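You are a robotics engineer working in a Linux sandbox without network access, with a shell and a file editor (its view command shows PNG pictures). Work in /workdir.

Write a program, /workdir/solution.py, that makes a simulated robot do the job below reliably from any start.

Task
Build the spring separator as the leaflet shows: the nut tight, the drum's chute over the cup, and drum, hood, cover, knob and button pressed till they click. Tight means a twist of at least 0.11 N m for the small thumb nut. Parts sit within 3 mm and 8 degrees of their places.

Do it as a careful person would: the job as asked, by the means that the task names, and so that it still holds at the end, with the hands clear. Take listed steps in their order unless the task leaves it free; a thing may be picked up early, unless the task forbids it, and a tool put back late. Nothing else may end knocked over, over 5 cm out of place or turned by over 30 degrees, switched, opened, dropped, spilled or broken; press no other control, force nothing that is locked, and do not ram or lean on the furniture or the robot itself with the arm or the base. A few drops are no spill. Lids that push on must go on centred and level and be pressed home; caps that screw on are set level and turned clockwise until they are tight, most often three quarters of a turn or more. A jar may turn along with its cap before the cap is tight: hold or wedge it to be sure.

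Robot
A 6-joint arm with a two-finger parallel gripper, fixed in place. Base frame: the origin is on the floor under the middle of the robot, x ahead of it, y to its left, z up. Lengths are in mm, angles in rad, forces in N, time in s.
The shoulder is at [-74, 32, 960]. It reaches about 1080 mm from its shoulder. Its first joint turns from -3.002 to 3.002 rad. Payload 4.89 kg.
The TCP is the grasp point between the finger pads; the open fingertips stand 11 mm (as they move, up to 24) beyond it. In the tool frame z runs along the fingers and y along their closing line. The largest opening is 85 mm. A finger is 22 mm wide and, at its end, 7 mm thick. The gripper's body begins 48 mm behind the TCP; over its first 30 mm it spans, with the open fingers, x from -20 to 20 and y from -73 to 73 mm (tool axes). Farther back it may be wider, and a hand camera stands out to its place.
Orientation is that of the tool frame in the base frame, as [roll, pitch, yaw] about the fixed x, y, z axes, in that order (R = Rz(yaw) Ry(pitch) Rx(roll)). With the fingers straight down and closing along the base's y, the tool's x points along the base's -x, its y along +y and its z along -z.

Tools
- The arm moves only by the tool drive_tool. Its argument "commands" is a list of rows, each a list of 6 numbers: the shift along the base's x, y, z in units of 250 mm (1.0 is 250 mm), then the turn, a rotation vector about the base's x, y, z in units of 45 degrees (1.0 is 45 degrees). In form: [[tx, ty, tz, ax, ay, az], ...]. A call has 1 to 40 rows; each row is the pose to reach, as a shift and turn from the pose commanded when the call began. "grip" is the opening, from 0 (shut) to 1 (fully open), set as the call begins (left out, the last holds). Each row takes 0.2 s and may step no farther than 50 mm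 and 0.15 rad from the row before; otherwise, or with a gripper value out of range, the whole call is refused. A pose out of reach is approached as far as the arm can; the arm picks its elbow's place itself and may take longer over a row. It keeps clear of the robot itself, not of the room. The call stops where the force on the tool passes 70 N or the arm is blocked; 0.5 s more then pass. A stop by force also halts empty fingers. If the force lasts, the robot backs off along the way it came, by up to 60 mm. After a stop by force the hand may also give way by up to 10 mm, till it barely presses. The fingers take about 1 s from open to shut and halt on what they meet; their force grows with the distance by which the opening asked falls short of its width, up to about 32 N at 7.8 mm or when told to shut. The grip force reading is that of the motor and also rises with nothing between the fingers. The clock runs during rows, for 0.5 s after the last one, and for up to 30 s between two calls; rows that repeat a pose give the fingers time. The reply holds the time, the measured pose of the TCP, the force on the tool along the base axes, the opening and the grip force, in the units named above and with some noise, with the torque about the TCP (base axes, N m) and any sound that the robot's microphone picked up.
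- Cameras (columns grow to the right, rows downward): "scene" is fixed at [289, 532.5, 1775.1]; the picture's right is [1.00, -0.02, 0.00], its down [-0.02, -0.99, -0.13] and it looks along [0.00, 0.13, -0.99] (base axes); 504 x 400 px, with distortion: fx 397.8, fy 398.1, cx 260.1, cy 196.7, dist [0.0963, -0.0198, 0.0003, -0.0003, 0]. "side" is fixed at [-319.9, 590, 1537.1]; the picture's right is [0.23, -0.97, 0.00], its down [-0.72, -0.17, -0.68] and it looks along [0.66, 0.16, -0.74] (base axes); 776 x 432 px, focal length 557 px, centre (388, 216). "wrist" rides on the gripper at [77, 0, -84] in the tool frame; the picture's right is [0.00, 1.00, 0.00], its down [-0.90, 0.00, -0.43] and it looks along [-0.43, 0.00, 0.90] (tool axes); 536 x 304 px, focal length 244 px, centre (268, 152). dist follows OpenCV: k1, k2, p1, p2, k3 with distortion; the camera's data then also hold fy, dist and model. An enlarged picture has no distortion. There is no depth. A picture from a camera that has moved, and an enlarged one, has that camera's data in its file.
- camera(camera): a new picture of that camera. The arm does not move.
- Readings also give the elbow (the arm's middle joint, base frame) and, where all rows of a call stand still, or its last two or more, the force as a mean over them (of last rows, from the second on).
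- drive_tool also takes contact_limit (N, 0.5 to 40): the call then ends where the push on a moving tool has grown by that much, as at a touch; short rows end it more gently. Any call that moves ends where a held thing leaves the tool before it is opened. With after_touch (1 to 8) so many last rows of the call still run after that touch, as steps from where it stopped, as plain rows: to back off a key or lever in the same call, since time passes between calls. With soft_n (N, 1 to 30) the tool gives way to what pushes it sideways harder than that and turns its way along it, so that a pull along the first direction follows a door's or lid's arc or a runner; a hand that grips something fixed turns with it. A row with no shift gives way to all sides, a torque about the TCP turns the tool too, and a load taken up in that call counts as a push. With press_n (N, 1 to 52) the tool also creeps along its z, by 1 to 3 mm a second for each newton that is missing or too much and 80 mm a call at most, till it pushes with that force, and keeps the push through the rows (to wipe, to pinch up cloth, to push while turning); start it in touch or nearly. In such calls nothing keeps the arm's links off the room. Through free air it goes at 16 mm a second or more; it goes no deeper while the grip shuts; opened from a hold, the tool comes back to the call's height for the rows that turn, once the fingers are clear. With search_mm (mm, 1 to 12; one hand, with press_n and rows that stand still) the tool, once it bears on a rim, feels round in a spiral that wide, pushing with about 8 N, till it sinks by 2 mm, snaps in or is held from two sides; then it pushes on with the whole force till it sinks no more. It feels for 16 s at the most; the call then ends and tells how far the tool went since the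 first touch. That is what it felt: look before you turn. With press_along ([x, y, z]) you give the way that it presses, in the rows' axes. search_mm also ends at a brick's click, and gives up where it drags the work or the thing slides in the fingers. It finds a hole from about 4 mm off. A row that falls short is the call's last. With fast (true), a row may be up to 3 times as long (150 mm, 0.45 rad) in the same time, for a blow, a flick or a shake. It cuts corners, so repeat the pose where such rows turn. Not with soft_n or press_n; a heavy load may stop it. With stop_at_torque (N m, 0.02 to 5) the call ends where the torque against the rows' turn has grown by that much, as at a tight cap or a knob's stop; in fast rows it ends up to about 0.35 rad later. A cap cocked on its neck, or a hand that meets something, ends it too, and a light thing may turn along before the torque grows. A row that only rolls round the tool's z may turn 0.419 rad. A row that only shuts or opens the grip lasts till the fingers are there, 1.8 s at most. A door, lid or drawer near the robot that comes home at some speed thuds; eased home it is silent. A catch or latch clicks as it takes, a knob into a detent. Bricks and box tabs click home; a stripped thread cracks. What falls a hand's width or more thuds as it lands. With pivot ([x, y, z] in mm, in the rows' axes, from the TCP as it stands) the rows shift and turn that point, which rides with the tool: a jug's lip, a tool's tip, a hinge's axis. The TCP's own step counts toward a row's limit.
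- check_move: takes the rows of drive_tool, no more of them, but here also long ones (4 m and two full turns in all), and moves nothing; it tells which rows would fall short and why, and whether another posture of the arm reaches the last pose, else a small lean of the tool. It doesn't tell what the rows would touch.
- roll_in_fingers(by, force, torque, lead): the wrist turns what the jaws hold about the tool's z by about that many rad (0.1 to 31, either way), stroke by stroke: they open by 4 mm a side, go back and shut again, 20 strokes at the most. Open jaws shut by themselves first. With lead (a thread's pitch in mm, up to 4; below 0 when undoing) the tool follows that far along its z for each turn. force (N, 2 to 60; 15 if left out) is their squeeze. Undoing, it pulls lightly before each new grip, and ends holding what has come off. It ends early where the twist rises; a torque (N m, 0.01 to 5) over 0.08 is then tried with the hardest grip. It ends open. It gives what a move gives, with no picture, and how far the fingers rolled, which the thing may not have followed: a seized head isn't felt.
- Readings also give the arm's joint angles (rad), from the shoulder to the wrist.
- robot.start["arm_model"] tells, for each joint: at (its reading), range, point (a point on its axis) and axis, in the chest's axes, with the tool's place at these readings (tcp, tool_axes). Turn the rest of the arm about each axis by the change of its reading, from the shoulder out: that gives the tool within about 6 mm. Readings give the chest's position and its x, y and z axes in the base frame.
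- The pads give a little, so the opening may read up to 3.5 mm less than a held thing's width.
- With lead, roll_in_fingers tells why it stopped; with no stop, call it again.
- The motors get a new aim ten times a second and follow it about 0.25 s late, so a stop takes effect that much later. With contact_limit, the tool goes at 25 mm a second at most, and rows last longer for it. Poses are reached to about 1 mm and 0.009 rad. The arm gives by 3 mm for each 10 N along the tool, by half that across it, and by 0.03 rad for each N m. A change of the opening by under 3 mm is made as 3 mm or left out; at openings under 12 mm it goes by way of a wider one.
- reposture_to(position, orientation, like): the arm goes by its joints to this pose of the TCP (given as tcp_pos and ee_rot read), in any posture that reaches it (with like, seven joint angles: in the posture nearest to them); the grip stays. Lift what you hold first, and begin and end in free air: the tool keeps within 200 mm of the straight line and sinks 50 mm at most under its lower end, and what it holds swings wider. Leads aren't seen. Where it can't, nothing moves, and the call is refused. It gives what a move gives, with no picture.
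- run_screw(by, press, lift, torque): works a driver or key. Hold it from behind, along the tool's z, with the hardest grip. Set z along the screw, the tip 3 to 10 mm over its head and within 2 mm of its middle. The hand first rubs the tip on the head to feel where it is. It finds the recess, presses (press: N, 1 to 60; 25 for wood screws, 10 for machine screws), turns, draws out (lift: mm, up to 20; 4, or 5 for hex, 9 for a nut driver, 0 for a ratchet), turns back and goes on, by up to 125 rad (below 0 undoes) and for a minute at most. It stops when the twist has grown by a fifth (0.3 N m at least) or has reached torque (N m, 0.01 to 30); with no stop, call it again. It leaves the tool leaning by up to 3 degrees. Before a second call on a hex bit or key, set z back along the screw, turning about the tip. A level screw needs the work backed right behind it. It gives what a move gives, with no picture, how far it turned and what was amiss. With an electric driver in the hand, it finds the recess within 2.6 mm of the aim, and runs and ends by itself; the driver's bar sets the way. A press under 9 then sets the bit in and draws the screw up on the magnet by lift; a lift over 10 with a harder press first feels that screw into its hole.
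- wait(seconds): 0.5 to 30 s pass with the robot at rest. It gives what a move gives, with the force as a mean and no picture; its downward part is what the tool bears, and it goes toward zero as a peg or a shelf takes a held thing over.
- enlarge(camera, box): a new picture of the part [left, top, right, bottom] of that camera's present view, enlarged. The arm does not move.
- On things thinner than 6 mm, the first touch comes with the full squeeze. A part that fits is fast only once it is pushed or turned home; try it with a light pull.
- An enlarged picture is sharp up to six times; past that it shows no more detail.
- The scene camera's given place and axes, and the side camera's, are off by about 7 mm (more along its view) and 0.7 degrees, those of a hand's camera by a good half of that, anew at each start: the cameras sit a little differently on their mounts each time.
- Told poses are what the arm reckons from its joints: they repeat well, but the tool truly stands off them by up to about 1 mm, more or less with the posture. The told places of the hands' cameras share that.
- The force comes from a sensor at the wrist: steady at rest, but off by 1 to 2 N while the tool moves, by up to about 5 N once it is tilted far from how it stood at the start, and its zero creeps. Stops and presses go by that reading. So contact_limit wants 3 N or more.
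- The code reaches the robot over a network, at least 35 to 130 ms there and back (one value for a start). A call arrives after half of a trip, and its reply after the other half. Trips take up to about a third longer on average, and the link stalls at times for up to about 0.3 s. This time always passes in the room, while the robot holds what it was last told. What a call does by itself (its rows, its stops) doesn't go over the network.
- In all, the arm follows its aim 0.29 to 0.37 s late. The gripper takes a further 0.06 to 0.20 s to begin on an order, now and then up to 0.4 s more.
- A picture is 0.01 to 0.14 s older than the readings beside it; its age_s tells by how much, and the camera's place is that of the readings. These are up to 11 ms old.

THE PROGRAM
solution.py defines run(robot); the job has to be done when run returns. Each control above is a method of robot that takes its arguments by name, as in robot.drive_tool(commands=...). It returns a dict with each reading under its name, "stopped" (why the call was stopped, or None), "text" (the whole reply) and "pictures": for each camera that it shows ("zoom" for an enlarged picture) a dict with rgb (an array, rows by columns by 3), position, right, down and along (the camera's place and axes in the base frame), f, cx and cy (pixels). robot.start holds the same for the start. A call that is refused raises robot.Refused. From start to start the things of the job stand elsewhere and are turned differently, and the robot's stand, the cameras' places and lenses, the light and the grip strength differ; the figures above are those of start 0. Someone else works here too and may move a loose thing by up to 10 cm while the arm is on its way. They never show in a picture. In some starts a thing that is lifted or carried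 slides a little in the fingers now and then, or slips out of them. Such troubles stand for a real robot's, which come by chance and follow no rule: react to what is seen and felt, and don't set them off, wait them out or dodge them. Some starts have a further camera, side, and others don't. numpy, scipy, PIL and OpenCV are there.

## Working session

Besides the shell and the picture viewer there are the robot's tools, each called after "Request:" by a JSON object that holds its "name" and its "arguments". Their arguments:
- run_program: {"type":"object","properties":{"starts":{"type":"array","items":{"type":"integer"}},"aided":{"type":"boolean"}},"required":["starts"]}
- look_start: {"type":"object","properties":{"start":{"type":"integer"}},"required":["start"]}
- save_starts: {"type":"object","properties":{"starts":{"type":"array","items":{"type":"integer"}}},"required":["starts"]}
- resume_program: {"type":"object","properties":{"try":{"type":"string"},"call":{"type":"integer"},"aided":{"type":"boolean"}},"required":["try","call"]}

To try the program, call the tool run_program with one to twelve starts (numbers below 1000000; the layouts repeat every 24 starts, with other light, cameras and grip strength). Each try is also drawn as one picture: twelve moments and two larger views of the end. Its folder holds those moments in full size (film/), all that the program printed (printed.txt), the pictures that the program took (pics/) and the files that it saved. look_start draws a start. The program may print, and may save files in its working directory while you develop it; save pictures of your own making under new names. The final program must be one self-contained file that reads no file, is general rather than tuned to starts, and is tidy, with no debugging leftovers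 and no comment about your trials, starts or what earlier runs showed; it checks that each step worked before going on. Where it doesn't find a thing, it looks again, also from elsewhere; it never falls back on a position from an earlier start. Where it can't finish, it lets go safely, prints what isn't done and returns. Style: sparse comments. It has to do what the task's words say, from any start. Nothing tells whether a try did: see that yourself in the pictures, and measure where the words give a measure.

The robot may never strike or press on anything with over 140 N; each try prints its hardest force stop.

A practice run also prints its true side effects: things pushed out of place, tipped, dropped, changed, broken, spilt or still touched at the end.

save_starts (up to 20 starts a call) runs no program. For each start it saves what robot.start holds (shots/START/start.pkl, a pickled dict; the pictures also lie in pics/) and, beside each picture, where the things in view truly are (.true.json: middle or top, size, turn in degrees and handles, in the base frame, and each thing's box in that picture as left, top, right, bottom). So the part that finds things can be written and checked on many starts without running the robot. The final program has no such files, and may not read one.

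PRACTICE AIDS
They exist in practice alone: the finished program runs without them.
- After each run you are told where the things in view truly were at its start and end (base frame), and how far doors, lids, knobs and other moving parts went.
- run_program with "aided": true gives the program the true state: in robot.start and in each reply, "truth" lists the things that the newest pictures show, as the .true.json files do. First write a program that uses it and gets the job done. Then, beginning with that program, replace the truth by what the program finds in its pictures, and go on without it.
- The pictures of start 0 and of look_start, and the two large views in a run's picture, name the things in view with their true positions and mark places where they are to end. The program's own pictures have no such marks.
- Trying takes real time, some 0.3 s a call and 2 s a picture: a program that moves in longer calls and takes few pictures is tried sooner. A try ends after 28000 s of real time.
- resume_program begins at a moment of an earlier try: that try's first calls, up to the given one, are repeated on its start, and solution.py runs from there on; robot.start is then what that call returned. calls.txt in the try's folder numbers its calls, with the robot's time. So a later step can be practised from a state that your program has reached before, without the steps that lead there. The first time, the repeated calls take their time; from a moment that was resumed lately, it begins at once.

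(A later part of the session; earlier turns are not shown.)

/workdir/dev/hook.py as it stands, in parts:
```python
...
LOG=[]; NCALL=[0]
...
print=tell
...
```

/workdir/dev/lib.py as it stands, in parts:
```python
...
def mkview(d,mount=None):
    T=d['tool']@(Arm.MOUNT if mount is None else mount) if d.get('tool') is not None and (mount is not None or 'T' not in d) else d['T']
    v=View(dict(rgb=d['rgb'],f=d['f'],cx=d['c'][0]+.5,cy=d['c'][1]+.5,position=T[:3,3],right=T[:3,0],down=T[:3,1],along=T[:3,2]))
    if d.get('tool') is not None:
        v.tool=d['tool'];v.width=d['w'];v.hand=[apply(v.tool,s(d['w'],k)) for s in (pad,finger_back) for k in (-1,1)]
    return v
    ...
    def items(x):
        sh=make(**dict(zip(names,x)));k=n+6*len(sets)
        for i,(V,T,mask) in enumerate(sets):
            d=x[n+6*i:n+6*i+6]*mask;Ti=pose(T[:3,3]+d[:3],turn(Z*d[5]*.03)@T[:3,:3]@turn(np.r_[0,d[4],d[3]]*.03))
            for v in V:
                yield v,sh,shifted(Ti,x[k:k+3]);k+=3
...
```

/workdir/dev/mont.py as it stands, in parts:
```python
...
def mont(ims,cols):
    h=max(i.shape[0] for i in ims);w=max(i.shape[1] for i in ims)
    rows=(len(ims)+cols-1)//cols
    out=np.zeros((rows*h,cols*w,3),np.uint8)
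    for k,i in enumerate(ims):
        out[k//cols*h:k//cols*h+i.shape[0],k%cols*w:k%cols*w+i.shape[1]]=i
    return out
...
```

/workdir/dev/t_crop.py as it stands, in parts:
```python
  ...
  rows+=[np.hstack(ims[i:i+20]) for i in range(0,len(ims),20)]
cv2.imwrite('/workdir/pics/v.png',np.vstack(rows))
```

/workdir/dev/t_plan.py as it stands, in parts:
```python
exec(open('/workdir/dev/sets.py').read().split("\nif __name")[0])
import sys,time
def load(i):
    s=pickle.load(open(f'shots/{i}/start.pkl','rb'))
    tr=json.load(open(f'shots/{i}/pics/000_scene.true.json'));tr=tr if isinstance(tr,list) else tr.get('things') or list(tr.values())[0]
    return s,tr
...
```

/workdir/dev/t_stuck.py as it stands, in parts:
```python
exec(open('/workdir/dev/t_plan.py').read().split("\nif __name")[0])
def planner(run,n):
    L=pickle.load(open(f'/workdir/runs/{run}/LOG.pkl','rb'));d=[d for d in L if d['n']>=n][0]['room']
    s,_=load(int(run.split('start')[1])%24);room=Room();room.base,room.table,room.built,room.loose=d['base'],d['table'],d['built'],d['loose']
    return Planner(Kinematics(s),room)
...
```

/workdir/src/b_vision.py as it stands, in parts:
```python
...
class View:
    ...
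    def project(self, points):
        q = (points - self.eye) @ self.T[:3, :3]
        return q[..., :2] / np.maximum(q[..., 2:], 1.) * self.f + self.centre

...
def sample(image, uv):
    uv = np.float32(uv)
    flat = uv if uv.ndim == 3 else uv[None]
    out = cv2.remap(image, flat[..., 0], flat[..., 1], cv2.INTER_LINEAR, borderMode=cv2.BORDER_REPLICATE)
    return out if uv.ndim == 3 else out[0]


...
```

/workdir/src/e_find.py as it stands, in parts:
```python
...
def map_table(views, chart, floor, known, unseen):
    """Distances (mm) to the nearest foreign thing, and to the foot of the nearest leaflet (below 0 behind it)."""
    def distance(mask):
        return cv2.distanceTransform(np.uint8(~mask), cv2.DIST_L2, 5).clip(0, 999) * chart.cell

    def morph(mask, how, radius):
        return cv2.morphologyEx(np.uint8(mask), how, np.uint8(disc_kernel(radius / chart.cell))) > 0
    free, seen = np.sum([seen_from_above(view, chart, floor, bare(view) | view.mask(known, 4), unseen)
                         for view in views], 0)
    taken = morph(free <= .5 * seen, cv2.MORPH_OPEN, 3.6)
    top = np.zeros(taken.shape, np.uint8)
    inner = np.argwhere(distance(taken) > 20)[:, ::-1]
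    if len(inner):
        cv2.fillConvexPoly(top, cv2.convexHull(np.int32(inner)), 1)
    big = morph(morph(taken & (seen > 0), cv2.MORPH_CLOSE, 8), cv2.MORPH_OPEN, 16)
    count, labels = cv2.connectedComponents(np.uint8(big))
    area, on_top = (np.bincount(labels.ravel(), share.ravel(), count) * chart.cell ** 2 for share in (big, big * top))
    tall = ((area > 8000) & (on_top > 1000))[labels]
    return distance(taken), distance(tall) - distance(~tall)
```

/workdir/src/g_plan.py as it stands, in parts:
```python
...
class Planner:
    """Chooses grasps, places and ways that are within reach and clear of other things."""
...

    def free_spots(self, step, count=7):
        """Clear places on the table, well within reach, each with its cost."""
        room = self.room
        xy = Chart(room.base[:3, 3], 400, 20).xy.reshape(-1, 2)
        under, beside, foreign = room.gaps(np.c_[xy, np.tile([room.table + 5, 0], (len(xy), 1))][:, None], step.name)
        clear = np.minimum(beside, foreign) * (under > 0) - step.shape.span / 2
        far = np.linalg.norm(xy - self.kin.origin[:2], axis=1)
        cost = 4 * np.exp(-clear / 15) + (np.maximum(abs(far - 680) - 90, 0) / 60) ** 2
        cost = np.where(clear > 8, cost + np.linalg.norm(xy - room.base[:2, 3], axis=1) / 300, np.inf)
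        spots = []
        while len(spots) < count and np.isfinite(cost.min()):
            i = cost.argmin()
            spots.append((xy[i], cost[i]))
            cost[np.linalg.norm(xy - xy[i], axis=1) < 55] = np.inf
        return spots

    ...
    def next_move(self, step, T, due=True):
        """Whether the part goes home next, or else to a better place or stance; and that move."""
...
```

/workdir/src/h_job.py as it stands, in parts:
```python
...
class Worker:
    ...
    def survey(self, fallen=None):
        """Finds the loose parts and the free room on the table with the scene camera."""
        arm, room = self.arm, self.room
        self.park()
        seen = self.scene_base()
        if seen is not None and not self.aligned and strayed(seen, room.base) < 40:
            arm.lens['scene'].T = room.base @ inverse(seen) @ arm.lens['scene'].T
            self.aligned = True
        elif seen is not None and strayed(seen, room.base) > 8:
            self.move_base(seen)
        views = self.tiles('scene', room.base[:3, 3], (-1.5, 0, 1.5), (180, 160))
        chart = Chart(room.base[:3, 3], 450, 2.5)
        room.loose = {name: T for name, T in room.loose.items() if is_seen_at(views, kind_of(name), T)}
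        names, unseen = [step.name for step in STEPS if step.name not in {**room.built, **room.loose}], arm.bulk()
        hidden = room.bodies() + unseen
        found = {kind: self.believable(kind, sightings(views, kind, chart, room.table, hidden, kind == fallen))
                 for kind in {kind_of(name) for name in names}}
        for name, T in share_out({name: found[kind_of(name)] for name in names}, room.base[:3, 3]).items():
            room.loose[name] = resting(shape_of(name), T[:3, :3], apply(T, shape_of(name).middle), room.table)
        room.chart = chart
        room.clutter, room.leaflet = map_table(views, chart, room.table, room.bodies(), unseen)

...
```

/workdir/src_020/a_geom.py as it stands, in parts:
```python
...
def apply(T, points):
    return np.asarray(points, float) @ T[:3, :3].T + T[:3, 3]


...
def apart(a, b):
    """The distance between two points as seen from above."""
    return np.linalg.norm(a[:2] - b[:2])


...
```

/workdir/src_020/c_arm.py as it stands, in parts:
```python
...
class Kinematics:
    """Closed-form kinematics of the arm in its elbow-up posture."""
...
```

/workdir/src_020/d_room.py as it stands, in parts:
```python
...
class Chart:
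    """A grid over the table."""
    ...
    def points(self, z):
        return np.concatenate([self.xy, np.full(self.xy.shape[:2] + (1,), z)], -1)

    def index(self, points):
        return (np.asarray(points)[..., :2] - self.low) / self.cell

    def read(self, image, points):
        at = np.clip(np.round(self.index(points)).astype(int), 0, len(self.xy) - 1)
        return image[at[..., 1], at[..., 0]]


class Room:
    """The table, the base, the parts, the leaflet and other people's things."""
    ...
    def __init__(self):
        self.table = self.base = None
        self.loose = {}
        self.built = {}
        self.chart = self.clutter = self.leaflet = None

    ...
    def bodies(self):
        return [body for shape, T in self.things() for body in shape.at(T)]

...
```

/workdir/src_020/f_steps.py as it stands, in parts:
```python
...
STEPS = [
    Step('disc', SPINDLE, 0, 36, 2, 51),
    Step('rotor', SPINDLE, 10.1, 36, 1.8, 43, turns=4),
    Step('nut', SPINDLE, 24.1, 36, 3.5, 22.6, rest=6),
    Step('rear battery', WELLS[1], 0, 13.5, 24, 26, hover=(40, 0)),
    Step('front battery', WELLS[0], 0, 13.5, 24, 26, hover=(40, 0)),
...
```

```bash
cd /workdir && grep -h -B2 "TROUBLE.*slipped" runs/0{17,18,22,23}_*/log.txt | grep -v "^--" | grep -v " wait " | cut -c1-250 | sed -E 's/ F \[.*\] w / w /' | paste - - | cut -c1-260
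```

```text
  #97 drive t=296 14 {} [495.7, 692.9, 875.1] w 0.0 18.7 stopped in row 5: the held thing left the tool; the commanded pose is now the measured one	TROUBLE 98 rear battery the rear battery slipped in the fingers
  #304 drive t=574 24 {} [183.5, 796.2, 920.2] w 3.2 1.2 heard: thud stopped in row 7: the held thing left the tool; the commanded pose is now the measured one	TROUBLE 305 drum the drum slipped in the fingers
  #398 drive t=717 10 {} [570.2, 658.0, 944.3] w 12.5 1.5 stopped in row 4: the held thing left the tool; the commanded pose is now the measured one	TROUBLE 399 hopper the hopper slipped in the fingers
  #331 drive t=688 18 {} [226.5, 861.6, 838.8] w 29.7 0.9 stopped in row 8: the held thing left the tool; the commanded pose is now the measured one	TROUBLE 332 cover the cover slipped in the fingers
  #118 drive t=332 9 {} [686.4, 349.7, 892.9] w 0.0 25.2 stopped in row 5: the held thing left the tool; the commanded pose is now the measured one	TROUBLE 119 front battery the front battery slipped in the fingers
  #272 drive t=509 19 {} [564.2, 597.1, 920.9] w 0.0 11.3 stopped in row 5: the held thing left the tool; the commanded pose is now the measured one	TROUBLE 273 drum the drum slipped in the fingers
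  #202 drive t=400 24 {} [364.4, 795.9, 820.5] w 40.9 1.1 stopped in row 6: the held thing left the tool; the commanded pose is now the measured one	TROUBLE 203 cover the cover slipped in the fingers
  #327 drive t=620 10 {} [205.2, 734.6, 919.1] w 0.0 2.5 heard: thud stopped in row 8: the held thing left the tool; the commanded pose is now the measured one	TROUBLE 328 ring the ring slipped in the fingers
  #342 drive t=625 13 {} [10.5, 745.5, 894.4] w 10.8 1.3 stopped in row 4: the held thing left the tool; the commanded pose is now the measured one	TROUBLE 343 ring the ring slipped in the fingers
  #97 drive t=294 15 {} [470.7, 661.6, 872.3] w 0.0 25.0 stopped in row 4: the held thing left the tool; the commanded pose is now the measured one	TROUBLE 98 rear battery the rear battery slipped in the fingers
  #330 drive t=609 12 {} [391.5, 428.7, 928.6] w 47.2 1.1 heard: thud stopped in row 6: the held thing left the tool; the commanded pose is now the measured one	TROUBLE 331 hood the hood slipped in the fingers
  #192 drive t=413 23 {} [490.8, 798.8, 934.4] w 0.0 0.9 stopped in row 5: the held thing left the tool; the commanded pose is now the measured one	TROUBLE 193 cover the cover slipped in the fingers
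  #192 drive t=409 20 {} [508.1, 623.8, 831.2] w 47.7 0.7 stopped in row 19: the held thing left the tool; the commanded pose is now the measured one	TROUBLE 193 cover the cover slipped in the fingers
  #295 drive t=562 18 {} [633.2, 333.8, 940.9] w 14.0 0.8 stopped in row 4: the held thing left the tool; the commanded pose is now the measured one	TROUBLE 296 drum the drum slipped in the fingers
  #191 drive t=416 25 {} [352.6, 672.0, 819.5] w 62.0 0.9 stopped in row 25: the held thing left the tool; the commanded pose is now the measured one	TROUBLE 192 cover the cover slipped in the fingers
  #207 drive t=448 22 {} [406.8, -623.3, 863.6] w 12.6 0.8 stopped in row 13: the held thing left the tool; the commanded pose is now the measured one	TROUBLE 208 cover the cover slipped in the fingers
  #337 drive t=671 18 {} [320.7, -502.6, 823.8] w 32.6 1.2 stopped in row 18: the held thing left the tool; the commanded pose is now the measured one	TROUBLE 338 drum the drum slipped in the fingers
  #31 drive t=76 13 {} [273.5, 621.5, 872.0] w 1.3 1.0 heard: thud stopped in row 7: the held thing left the tool; the commanded pose is now the measured one	TROUBLE 32 disc the disc slipped in the fingers
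  #68 drive t=119 14 {} [432.1, 505.4, 874.1] w 0.0 6.3 heard: thud stopped in row 7: the held thing left the tool; the commanded pose is now the measured one	TROUBLE 69 rotor the rotor slipped in the fingers
  #129 drive t=338 7 {} [526.5, 492.6, 872.8] w 0.0 20.9 stopped in row 4: the held thing left the tool; the commanded pose is now the measured one	TROUBLE 130 rear battery the rear battery slipped in the fingers
  #322 drive t=591 24 {} [251.9, 697.2, 915.3] w 20.8 0.9 stopped in row 9: the held thing left the tool; the commanded pose is now the measured one	TROUBLE 323 drum the drum slipped in the fingers
  #341 drive t=654 12 {} [113.4, 632.9, 927.6] w 10.4 1.2 heard: thud stopped in row 6: the held thing left the tool; the commanded pose is now the measured one	TROUBLE 342 hood the hood slipped in the fingers
```

```bash
cd /workdir && python - <<'E'
def sub(f,a,b):
    s=open(f).read();assert s.count(a)==1,(f,a,s.count(a));open(f,'w').write(s.replace(a,b))
sub('src/e_find.py','''"""Distances (mm) to the nearest foreign thing, and to the foot of the nearest leaflet (below 0 behind it)."""''','''"""Distances (mm) to foreign things, to the foot of a leaflet (below 0 behind it) and to the table's edge."""''')
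sub('src/e_find.py','''    return distance(taken), distance(tall) - distance(~tall)''','''    return distance(taken), distance(tall) - distance(~tall), distance(top == 0)''')
sub('src/d_room.py','self.chart = self.clutter = self.leaflet = None','self.chart = self.clutter = self.leaflet = self.edge = None')
sub('src/h_job.py','room.clutter, room.leaflet = map_table','room.clutter, room.leaflet, room.edge = map_table')
sub('src/g_plan.py','''        """Clear places on the table, well within reach, each with its cost."""''','''        """Clear places nearby, well within reach and away from the table's edge, each with its cost."""''')
sub('src/g_plan.py','''        cost = np.where(clear > 8, cost + np.linalg.norm(xy - room.base[:2, 3], axis=1) / 300, np.inf)
''','''        carry = sum(np.linalg.norm(xy - T[:2, 3], axis=1) for T in (room.base, room.loose.get(step.name, room.base)))
        cost = np.where(clear > 8, cost + carry / 350 + 2.5 * np.exp(-room.chart.read(room.edge, xy) / 60), np.inf)
''')
E
cat > dev/t_spot.py <<'E'
exec(open('/workdir/dev/t_plan.py').read().split("\nif __name")[0])
S={s.name:s for s in STEPS};ims=[]
for run in sys.argv[1:]:
    L=pickle.load(open(f'/workdir/runs/{run}/LOG.pkl','rb'));sv=[d for d in L if d['who'][-1]=='survey'][:9]
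    d=[d for d in L if d['n']>sv[-1]['n']][0]['room'];room=Room();room.base,room.table,room.built,room.loose=d['base'],d['table'],d['built'],d['loose']
    views=[mkview(d) for d in sv];ch=room.chart=Chart(room.base[:3,3],450,2.5)
    room.clutter,room.leaflet,room.edge=map_table(views,ch,room.table,room.bodies(),[])
    pts=ch.points(745.);im=np.zeros(pts.shape,np.uint8);best=np.full(pts.shape[:2],-1e9)
    for v in views:
        uv=v.project(pts);m=np.minimum(uv,v.size-uv).min(-1);sel=(m>0)&(m>best);best[sel]=m[sel];im[sel]=sample(v.rgb,uv)[sel]
    im=im[:,:,::-1].copy();im[(room.edge>0)&(room.edge<4)]=(0,0,255)
    p=Planner(Kinematics(load(int(run.split('start')[1])%24)[0]),room);out=[]
    for name,col in (('cover',(0,255,255)),('drum',(255,0,255))):
        k=list(S).index(name);d=[d for d in L if len(d.get('room',{}).get('built',{}))==k and d['who'][-1]=='inspect' and name in d['room']['loose']][0]['room']
        room.base,room.built,room.loose=d['base'],d['built'],dict(d['loose']);p.moved=set()
        for _ in range(3):
            home,(c,g,a,b)=p.next_move(S[name],room.loose[name])
            if home or not g: break
            cv2.arrowedLine(im,*[tuple(int(x) for x in ch.index(apply(T,S[name].shape.middle))) for T in (a,b)],col,1,tipLength=.1)
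            out.append('%s %.1f d%.0f e%.0f'%(name,c,apart(a[:3,3],b[:3,3]),ch.read(room.edge,b[:3,3])));room.loose[name]=b;p.moved.add(name)
    print(run[-4:],out);ims.append(im[::-1].copy())
cv2.imwrite('/workdir/pics/v.png',mont(ims,4))
E
python dev/t_spot.py 023_start24{16,18,12,13,14,19,20,21} 022_start24{00,01,07,09}
```

```text
2416 ['cover 3.0 d100 e222', 'cover 4.7 d116 e168', 'drum 3.0 d53 e238', 'drum 4.5 d36 e248']
2418 ['cover 2.3 d95 e154', 'drum 2.0 d61 e215']
2412 ['cover 8.3 d174 e203', 'cover 3.6 d27 e184', 'drum 5.1 d461 e163', 'drum 1.8 d36 e156']
2413 ['cover 8.3 d472 e20', 'cover 6.0 d334 e168', 'drum 2.8 d32 e155']
2414 ['cover 4.7 d360 e239', 'drum 2.7 d146 e216']
2419 ['cover 4.4 d182 e108', 'cover 4.1 d27 e98', 'drum 2.6 d35 e217']
2420 ['cover 6.2 d432 e140', 'drum 1.7 d49 e208', 'drum 1.5 d36 e215']
2421 ['cover 6.7 d277 e50', 'cover 4.9 d47 e58', 'drum 3.0 d407 e102', 'drum 2.0 d36 e98']
2400 ['cover 5.2 d231 e115', 'cover 2.2 d27 e100', 'drum 3.2 d55 e149', 'drum 3.6 d500 e98']
2401 ['cover 5.3 d254 e110', 'cover 3.5 d42 e112', 'drum 3.1 d292 e72']
2407 ['cover 4.9 d383 e75', 'drum 3.8 d230 e70', 'drum 3.9 d296 e78']
2409 ['cover 2.0 d242 e215', 'drum 2.0 d125 e215']
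```

View /workdir/pics/v.png

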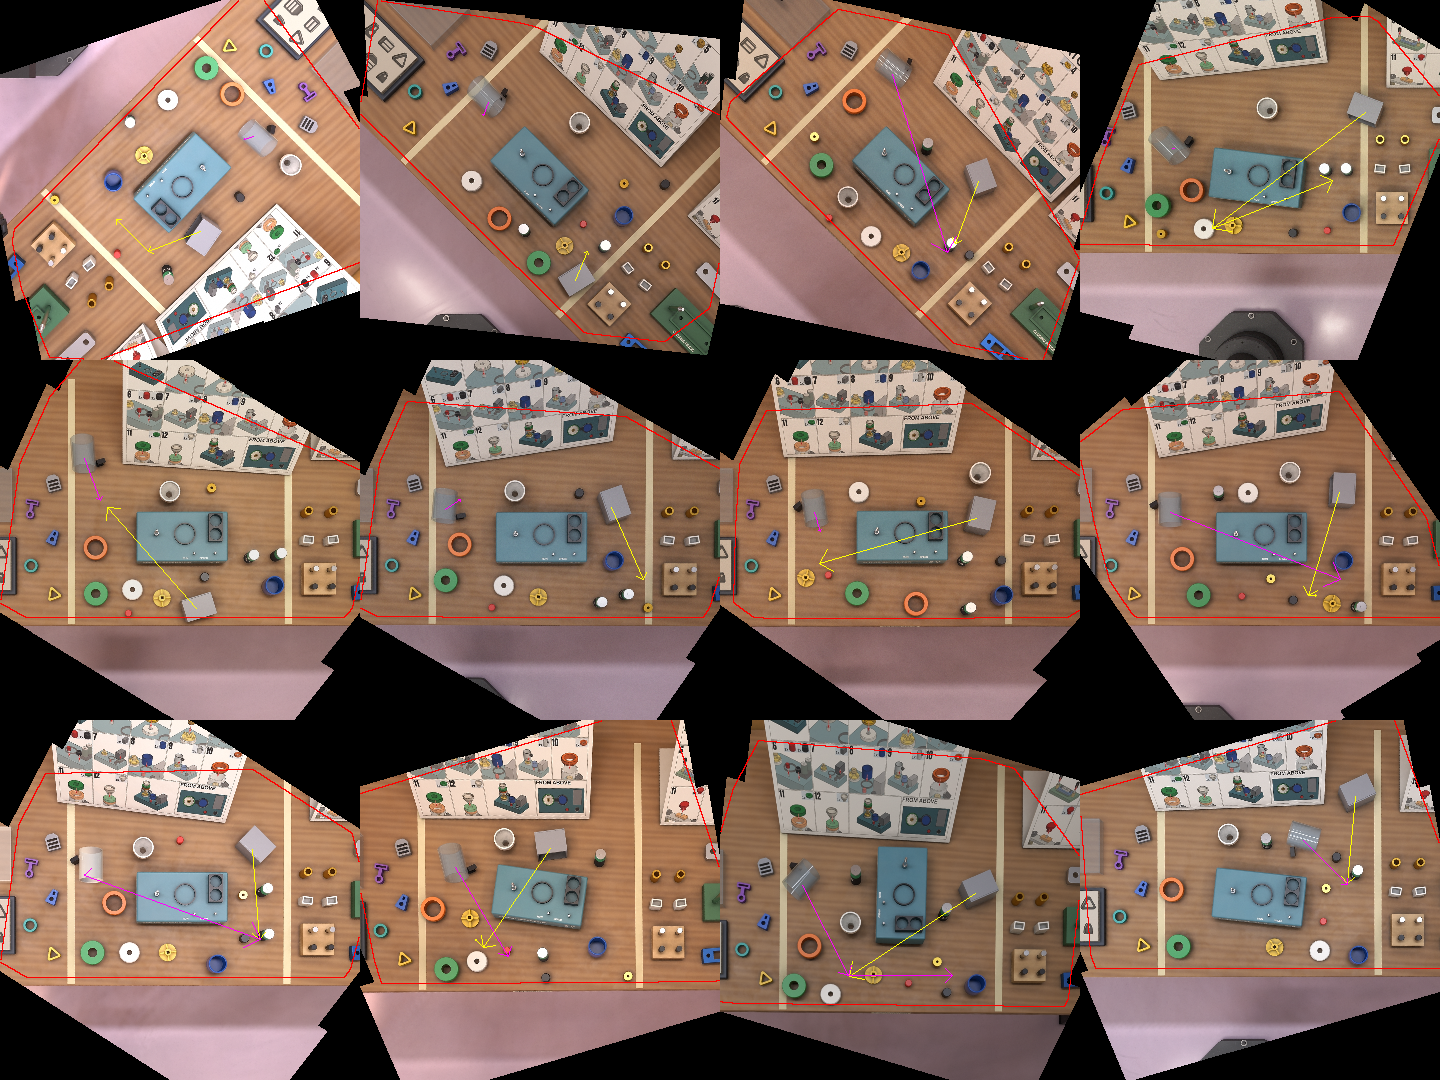

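```bash
cd /workdir && sed -i 's/def free_spots(self, step, count=7)/def free_spots(self, step, count=9)/' src/g_plan.py && cat > dev/margins.py <<'E'
import sys,glob,re,collections
R=collections.defaultdict(list)
for run in sys.argv[1:]:
  for f in sorted(glob.glob('/workdir/runs/%s_*/log.txt'%run)):
    s=f.split('/')[-2].split('start')[1];best=collections.defaultdict(float);L=open(f).read().split('\n')
    end=next((i for i,l in enumerate(L) if l.startswith('TROUBLE') and 'drum' in l and s=='2416'),len(L))
    bad={int(l.split()[1]) for l in L if l.startswith('TROUBLE')}
    for l in L[:end]:
        m=re.match(r'  @(\d+) (\w+) (\S+) (support|fit) ([\d.]+)',l)
        if m and int(m[1]) not in bad: k=(m[2],m[3],m[4],int(m[1]));best[k]=max(best[k],float(m[5]))
    for (w,kind,t,n),v in best.items():
        if w in('inspect','check_hold','check_base','scene_base','calibrate'): R[w,t,kind].append((v,s,n))
    i=next((i for i,l in enumerate(L) if l.startswith('survey')),None)
    if i is not None:
        n=0
        while L[i+1+n].startswith('   ') : n+=1
        if n!=13: print(s,'survey found',n)
    for l in L[:end]:
        if l.startswith('lower') and 'False' in l or l.startswith('finish') and 'False' in l: print(s,l[:70])
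for k in sorted(R):
    v=sorted(R[k])
    if v[0][0]<.8: print(*k,len(v),' '.join('%.2f(%s@%d)'%x for x in v[:4]))
E
python dev/margins.py 017 018 022 023
```

```text
122 lower ('cover', False, array([2.77, 6.07])) cpu 0.1
128 survey found 12
2401 lower ('cover', False, array([1.21, 5.84])) cpu 0.1
2409 lower ('drum', False, array([1.78, 8.26])) cpu 0.2
2416 lower ('cover', False, array([0.66, 6.19])) cpu 0.1
2416 lower ('cover', False, array([0.32, 9.5 ])) cpu 0.1
calibrate support ? 54 0.48(135@21) 0.52(135@32) 0.54(2404@10) 0.55(2404@32)
check_base fit drum 1 0.05(128@306)
check_base fit ring 1 0.00(130@332)
check_base support disc 94 0.67(135@314) 0.68(2409@344) 0.78(2402@292) 0.78(2417@271)
check_base support drum 92 0.77(124@461) 0.80(130@361) 0.80(2409@378) 0.82(137@303)
check_base support knob 47 0.73(2417@182) 0.77(2401@197) 0.77(2403@186) 0.79(122@182)
check_hold support drum 111 0.58(120@344) 0.62(2405@282) 0.72(2420@259) 0.75(120@321)
inspect fit battery 214 0.03(2408@101) 0.46(2408@90) 0.47(120@141) 0.49(128@90)
inspect fit button 94 0.74(263@141) 0.76(2413@137) 0.77(133@194) 0.78(129@137)
inspect fit cover 263 0.58(135@224) 0.65(131@225) 0.65(134@233) 0.66(256@206)
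inspect fit disc 98 0.59(263@27) 0.90(2418@40) 0.91(123@24) 0.94(135@57)
inspect fit drum 229 0.48(2418@346) 0.54(2414@286) 0.56(126@296) 0.57(2414@283)
inspect fit hopper 102 0.76(124@504) 0.76(2404@388) 0.76(244@379) 0.79(2401@395)
inspect fit knob 96 0.27(2414@170) 0.39(134@208) 0.50(2414@167) 0.55(124@302)
inspect fit nut 100 0.59(133@99) 0.70(2411@66) 0.73(2419@66) 0.74(131@70)
inspect fit ring 99 0.61(2410@319) 0.82(2410@316) 0.88(2403@333) 0.91(247@345)
inspect support battery 214 0.13(2408@101) 0.77(134@109) 0.79(120@120) 0.80(133@168)
inspect support cover 263 0.68(256@206) 0.72(137@206) 0.73(131@225) 0.73(133@259)
inspect support drum 229 0.68(2402@251) 0.68(263@255) 0.69(120@316) 0.69(135@291)
inspect support knob 96 0.73(2417@162) 0.74(124@299) 0.75(2420@159) 0.76(131@178)
inspect support nut 100 0.61(133@99) 0.84(137@70) 0.84(2417@66) 0.85(126@66)
scene_base support base 112 0.66(2418@332) 0.86(129@2) 0.87(129@13) 0.87(258@13)
```

```bash
cd /workdir && for r in 023_start2416 022_start2401 022_start2409; do n=$(grep -n "^lower.*False" runs/$r/log.txt | head -1 | cut -d: -f1); sed -n "$((n-13)),$((n+22))p" runs/$r/log.txt | grep -v "check_hold\|check_base base" | sed -E "s/: the force on the tool.*//; s/'press_along[^]]*\]//" | cut -c1-175 | head -24; echo; done
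```

```text
  #259 drive t=550 8 {} [496.9, -547.6, 909.4] F [-0.3, 0.5, -0.3] M [-0.08, -0.04, -0.01] w 41.4 33.6
hold cover True shift [ 0.44 -0.    0.04] turn [0.04 0.04 0.14]
  #263 drive t=552 1 {} [487.9, -538.9, 894.3] F [0.3, 0.0, -0.5] M [-0.01, 0.05, 0.0] w 41.4 33.0
  #264 drive t=553 2 {} [487.9, -539.2, 888.4] F [-0.1, 0.2, -0.2] M [-0.05, -0.01, 0.01] w 41.4 33.4
  #265 drive t=554 3 {} [486.9, -539.5, 884.0] F [-0.3, 0.1, -0.7] M [-0.04, -0.04, 0.0] w 41.4 33.2
  #266 drive t=558 20 {'contact_limit': 5} [487.2, -539.0, 836.0] F [-0.3, 0.7, 1.2] M [0.0, -0.01, 0.02] w 41.4 33.6 stopped in row 19
  #268 drive t=575 2 {'press_n': 8, , 'search_mm': 2.5} [488.6, -539.3, 836.2] F [-0.6, 1.0, 2.0] M [-0.1, 0.04, -0.01] w 41.4 33.8 the tool went since the first touch: [1.3, 
  #269 drive t=576 2 {'press_n': 2, } [488.6, -539.2, 836.3] F [-1.1, 0.5, 0.9] M [-0.07, 0.07, -0.01] w 41.4 33.6
  #270 drive t=577 4 {'contact_limit': 5} [488.3, -538.9, 836.2] F [-0.4, 0.2, 1.2] M [-0.06, 0.05, 0.01] w 41.4 33.2 stopped in row 3
lower ('cover', False, array([0.66, 6.19])) cpu 0.1
  #272 drive t=579 3 {} [489.2, -539.5, 889.4] F [-0.2, 0.5, -0.3] M [-0.08, -0.04, 0.0] w 41.4 33.6
  #273 drive t=580 3 {} [495.7, -547.2, 910.3] F [-0.5, 0.2, -0.5] M [-0.06, -0.08, 0.0] w 41.4 33.0
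hold cover True shift [ 0.14 -0.04  3.85] turn [0.01 0.02 0.05]
  #277 drive t=582 1 {} [487.2, -539.2, 897.7] F [0.3, -0.2, -0.3] M [0.02, 0.06, 0.02] w 41.4 33.2
  #278 drive t=583 2 {} [487.1, -539.3, 891.2] F [-0.3, -0.2, -0.5] M [0.03, -0.05, 0.02] w 41.4 33.8
  #279 drive t=584 3 {} [487.1, -539.4, 888.0] F [-0.2, -0.1, -0.3] M [0.01, -0.02, 0.02] w 41.4 33.0
  #280 drive t=588 20 {'contact_limit': 5} [487.5, -539.6, 842.5] F [0.4, 0.2, 0.8] M [-0.04, 0.06, 0.0] w 41.4 33.2 stopped in row 18
  #282 drive t=605 2 {'press_n': 8, , 'search_mm': 2.5} [488.3, -540.0, 843.1] F [-0.7, 0.4, 1.3] M [-0.01, 0.06, 0.0] w 41.4 33.4 the tool went since the first touch: [0.9, -
  #283 drive t=606 2 {'press_n': 2, } [488.4, -539.9, 843.1] F [-0.7, 0.2, 1.3] M [-0.03, 0.05, 0.01] w 41.4 33.1
  #284 drive t=607 5 {'contact_limit': 5} [488.3, -539.8, 843.0] F [0.1, -0.3, 1.5] M [0.01, 0.07, 0.02] w 41.4 33.5 stopped in row 3
lower ('cover', False, array([0.32, 9.5 ])) cpu 0.1

hold cover True shift [0.78 0.18 3.83] turn [-0.03  0.38  0.06]
  #242 drive t=519 1 {} [407.4, 811.5, 896.9] F [-0.1, -0.6, -0.1] M [0.06, -0.01, 0.0] w 41.6 33.8
  #243 drive t=520 2 {} [407.6, 811.4, 891.5] F [-0.9, -0.2, 0.3] M [-0.01, -0.15, -0.01] w 41.6 33.7
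  #244 drive t=522 3 {} [407.5, 811.5, 887.5] F [-0.4, -0.4, 0.3] M [0.03, -0.05, 0.01] w 41.6 33.8
  #245 drive t=526 20 {'contact_limit': 5} [407.5, 811.5, 839.1] F [-0.4, 0.1, 1.7] M [0.01, -0.11, 0.0] w 41.6 33.5 stopped in row 19
  #247 drive t=544 2 {'press_n': 8, , 'search_mm': 2.5} [406.2, 810.3, 839.0] F [7.5, 0.7, 7.8] M [-0.04, -0.26, 0.61] w 41.6 33.7 the tool went since the first touch: [-1.2, 
  #248 drive t=545 2 {'press_n': 2, } [406.2, 810.2, 839.2] F [7.3, 1.0, 2.3] M [0.13, -0.37, 0.23] w 41.6 33.8
  #249 drive t=546 4 {'contact_limit': 5} [406.2, 810.4, 839.3] F [0.0, 0.3, 0.8] M [0.09, -0.1, 0.03] w 41.6 34.0 stopped in row 3
lower ('cover', False, array([1.21, 5.84])) cpu 0.1
  #251 drive t=548 3 {} [406.5, 810.4, 893.2] F [-0.6, 0.0, -0.3] M [-0.02, -0.09, -0.01] w 41.6 33.1
  #252 drive t=550 3 {} [408.7, 823.2, 913.6] F [-0.7, -0.5, -0.1] M [0.06, -0.12, 0.01] w 41.6 34.3
hold cover True shift [-0.23  0.04  3.61] turn [ 0.02 -0.18  0.23]
  #256 drive t=551 1 {} [407.1, 811.0, 900.9] F [-0.5, 0.0, 0.2] M [-0.02, -0.06, 0.03] w 41.6 34.3
  #257 drive t=552 2 {} [407.5, 810.9, 895.1] F [-0.5, -0.2, -0.1] M [0.01, -0.06, 0.01] w 41.6 34.0
  #258 drive t=554 3 {} [407.3, 810.8, 890.7] F [-0.5, -0.2, 0.4] M [0.02, -0.07, 0.01] w 41.6 33.6
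  #259 drive t=559 20 {'contact_limit': 5} [407.0, 810.8, 839.1] F [-0.4, 0.0, 1.4] M [0.0, -0.07, 0.02] w 41.6 33.9 stopped in row 20
lower ('cover', True, array([0.19, 2.34])) cpu 0.1
  #261 drive t=561 6 {'press_n': 16, } [407.2, 811.0, 838.6] F [-1.6, -2.5, 15.7] M [-0.1, 0.01, 0.03] w 41.6 33.3
  #262 drive t=562 2 {'press_n': 2, } [407.4, 811.1, 838.9] F [-0.4, -0.5, 4.4] M [-0.05, -0.01, 0.02] w 41.6 32.9
  #263 drive t=564 1 {'grip': 0.58} [407.4, 811.0, 839.0] F [-0.6, -0.6, 0.4] M [0.04, -0.08, 0.03] w 49.7 0.1
  #264 drive t=565 2 {} [407.3, 811.3, 877.2] F [-0.7, 0.3, 0.4] M [-0.04, -0.11, 0.0] w 49.7 0.0

  #327 drive t=641 1 {} [69.2, 684.2, 900.1] F [0.1, 0.3, -0.7] M [-0.05, 0.01, 0.0] w 58.3 32.7
  #328 drive t=642 2 {} [69.3, 684.4, 894.3] F [0.4, 0.0, -0.5] M [0.0, 0.07, 0.0] w 58.3 32.0
  #329 drive t=643 3 {} [68.6, 684.6, 889.7] F [0.2, 0.2, -0.4] M [-0.04, 0.03, -0.01] w 58.3 32.0
  #330 drive t=646 16 {'contact_limit': 5} [68.7, 684.7, 865.7] F [0.1, 0.5, 0.7] M [-0.02, 0.04, -0.01] w 58.3 32.9 stopped in row 10
  #332 drive t=653 2 {'press_n': 8, , 'search_mm': 2.5} [69.9, 684.3, 856.2] F [-0.5, -0.5, 2.0] M [-0.04, -0.04, -0.02] w 58.3 32.8 the tool went since the first touch: [1.3,
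  #333 drive t=654 2 {'press_n': 2, } [69.9, 684.3, 856.2] F [-0.5, -0.1, 1.9] M [-0.06, -0.05, -0.01] w 58.3 31.9
  #334 drive t=655 5 {'contact_limit': 5} [69.7, 684.2, 856.0] F [-0.7, 0.1, 1.5] M [-0.08, -0.02, -0.02] w 58.3 32.9 stopped in row 3
  #336 drive t=672 2 {'press_n': 8, , 'search_mm': 2.5} [70.1, 684.1, 855.9] F [-2.7, 1.1, 6.3] M [0.26, 0.15, -0.06] w 58.3 32.6 the tool went since the first touch: [0.0, -0
  #337 drive t=673 2 {'press_n': 2, } [69.9, 683.8, 856.1] F [-0.8, 1.4, 2.6] M [0.23, 0.13, -0.04] w 58.3 32.4
  #338 drive t=674 5 {'contact_limit': 5} [69.7, 683.9, 856.1] F [-2.1, 1.3, 1.8] M [0.08, 0.19, -0.02] w 58.3 32.1 stopped in row 3
lower ('drum', False, array([1.78, 8.26])) cpu 0.2
  #340 drive t=676 2 {} [71.2, 683.0, 895.1] F [0.0, 0.1, -1.5] M [-0.01, 0.01, -0.03] w 58.3 32.2
  #341 drive t=677 3 {} [56.5, 687.1, 916.7] F [0.8, 0.1, -1.1] M [0.0, 0.1, -0.02] w 58.3 31.6
hold drum True shift [1.52 0.02 5.33] turn [0.04 0.96 1.97]
  @344 check_base disc support 0.68 [ 67.56 683.26 781.31] yaw -155.8 tilt 0.5
  #345 drive t=679 1 {} [67.7, 683.6, 905.7] F [-0.1, 0.2, -0.8] M [-0.04, -0.02, 0.0] w 58.3 32.0
  #346 drive t=680 2 {} [67.7, 683.8, 899.2] F [0.4, -0.1, -0.5] M [0.01, 0.06, 0.0] w 58.3 32.6
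  #347 drive t=681 3 {} [67.9, 683.7, 895.0] F [0.3, 0.4, -0.6] M [-0.07, 0.03, 0.0] w 58.3 32.1
  #348 drive t=684 16 {'contact_limit': 5} [67.8, 683.7, 866.8] F [-0.2, 0.1, 0.0] M [0.0, 0.01, -0.01] w 58.3 32.0 stopped in row 13
  #350 drive t=688 2 {'press_n': 8, , 'search_mm': 2.5} [68.1, 682.7, 857.6] F [-0.1, 0.1, 0.6] M [-0.05, -0.02, -0.01] w 58.3 32.9 the tool went since the first touch: [0.5, 
  #351 drive t=689 2 {'press_n': 2, } [68.2, 682.7, 857.6] F [0.2, -0.2, 2.3] M [-0.02, 0.02, -0.02] w 58.3 32.7
  #352 drive t=690 4 {'contact_limit': 5} [68.4, 682.6, 857.7] F [0.4, 0.2, 0.3] M [-0.05, -0.05, -0.02] w 58.3 32.3 stopped in row 3
```

```bash
cd /workdir && cat mk.sh && ./mk.sh && wc solution.py && awk 'length>120' solution.py && ls src dev runs | head -120
```

```text
#!/bin/bash
cd /workdir; cat src/*.py "$@" > solution.py && python -c "import solution"
  2082  12774 100150 solution.py
        views.sort(key=lambda view: -np.mean(painted(view, step.kind) & ~view.mask(view.hand)) / view.scale(middle) ** 2)
dev:
M.pkl
aided.py
cal.pkl
drops.py
e2.py
e3.py
e4.py
e5.py
efit.py
g2.py
g3.py
g4.py
g5.py
g6.py
geo0.py
geo1.py
hook.py
inject.py
k0.pkl
lib.py
margins.py
mini.py
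mkset.py
mktum.py
mont.py
mount5.pkl
mount8.pkl
px.pkl
sets.pkl
sets.py
sh.sh
show.py
stat.py
surveys.pkl
t_base.py
t_cal.py
t_col.py
t_col2.py
t_conv.py
t_crop.py
t_find.py
t_find2.py
t_insp.py
t_insp2.py
t_kin.py
t_map.py
t_plan.py
t_plan2.py
t_scale.py
t_spot.py
t_start.py
t_stuck.py
t_tips.py
t_tum.py
t_wood.py
t_z.py
tips0.txt
tips1.txt
tips2.txt
tum.pkl
v1.py
v2.py

runs:
002_start1
004_start0
005_start0
006_start0
007_start0
008_start0
009_start5
009_start8
010_start0
011_start0
012_start0
012_start5
013_start1
013_start10
013_start11
013_start12
013_start13
013_start2
013_start3
013_start4
013_start6
013_start7
013_start8
013_start9
014_start1
014_start12
014_start13
014_start14
014_start15
014_start16
014_start17
014_start3
014_start6
014_start7
015_start15
015_start3
016_start16
016_start18
016_start19
016_start20
016_start21
016_start22
016_start23
016_start7
017_start120
017_start121
017_start122
017_start123
017_start124
017_start125
017_start126
017_start128
017_start129
017_start130
017_start132
```

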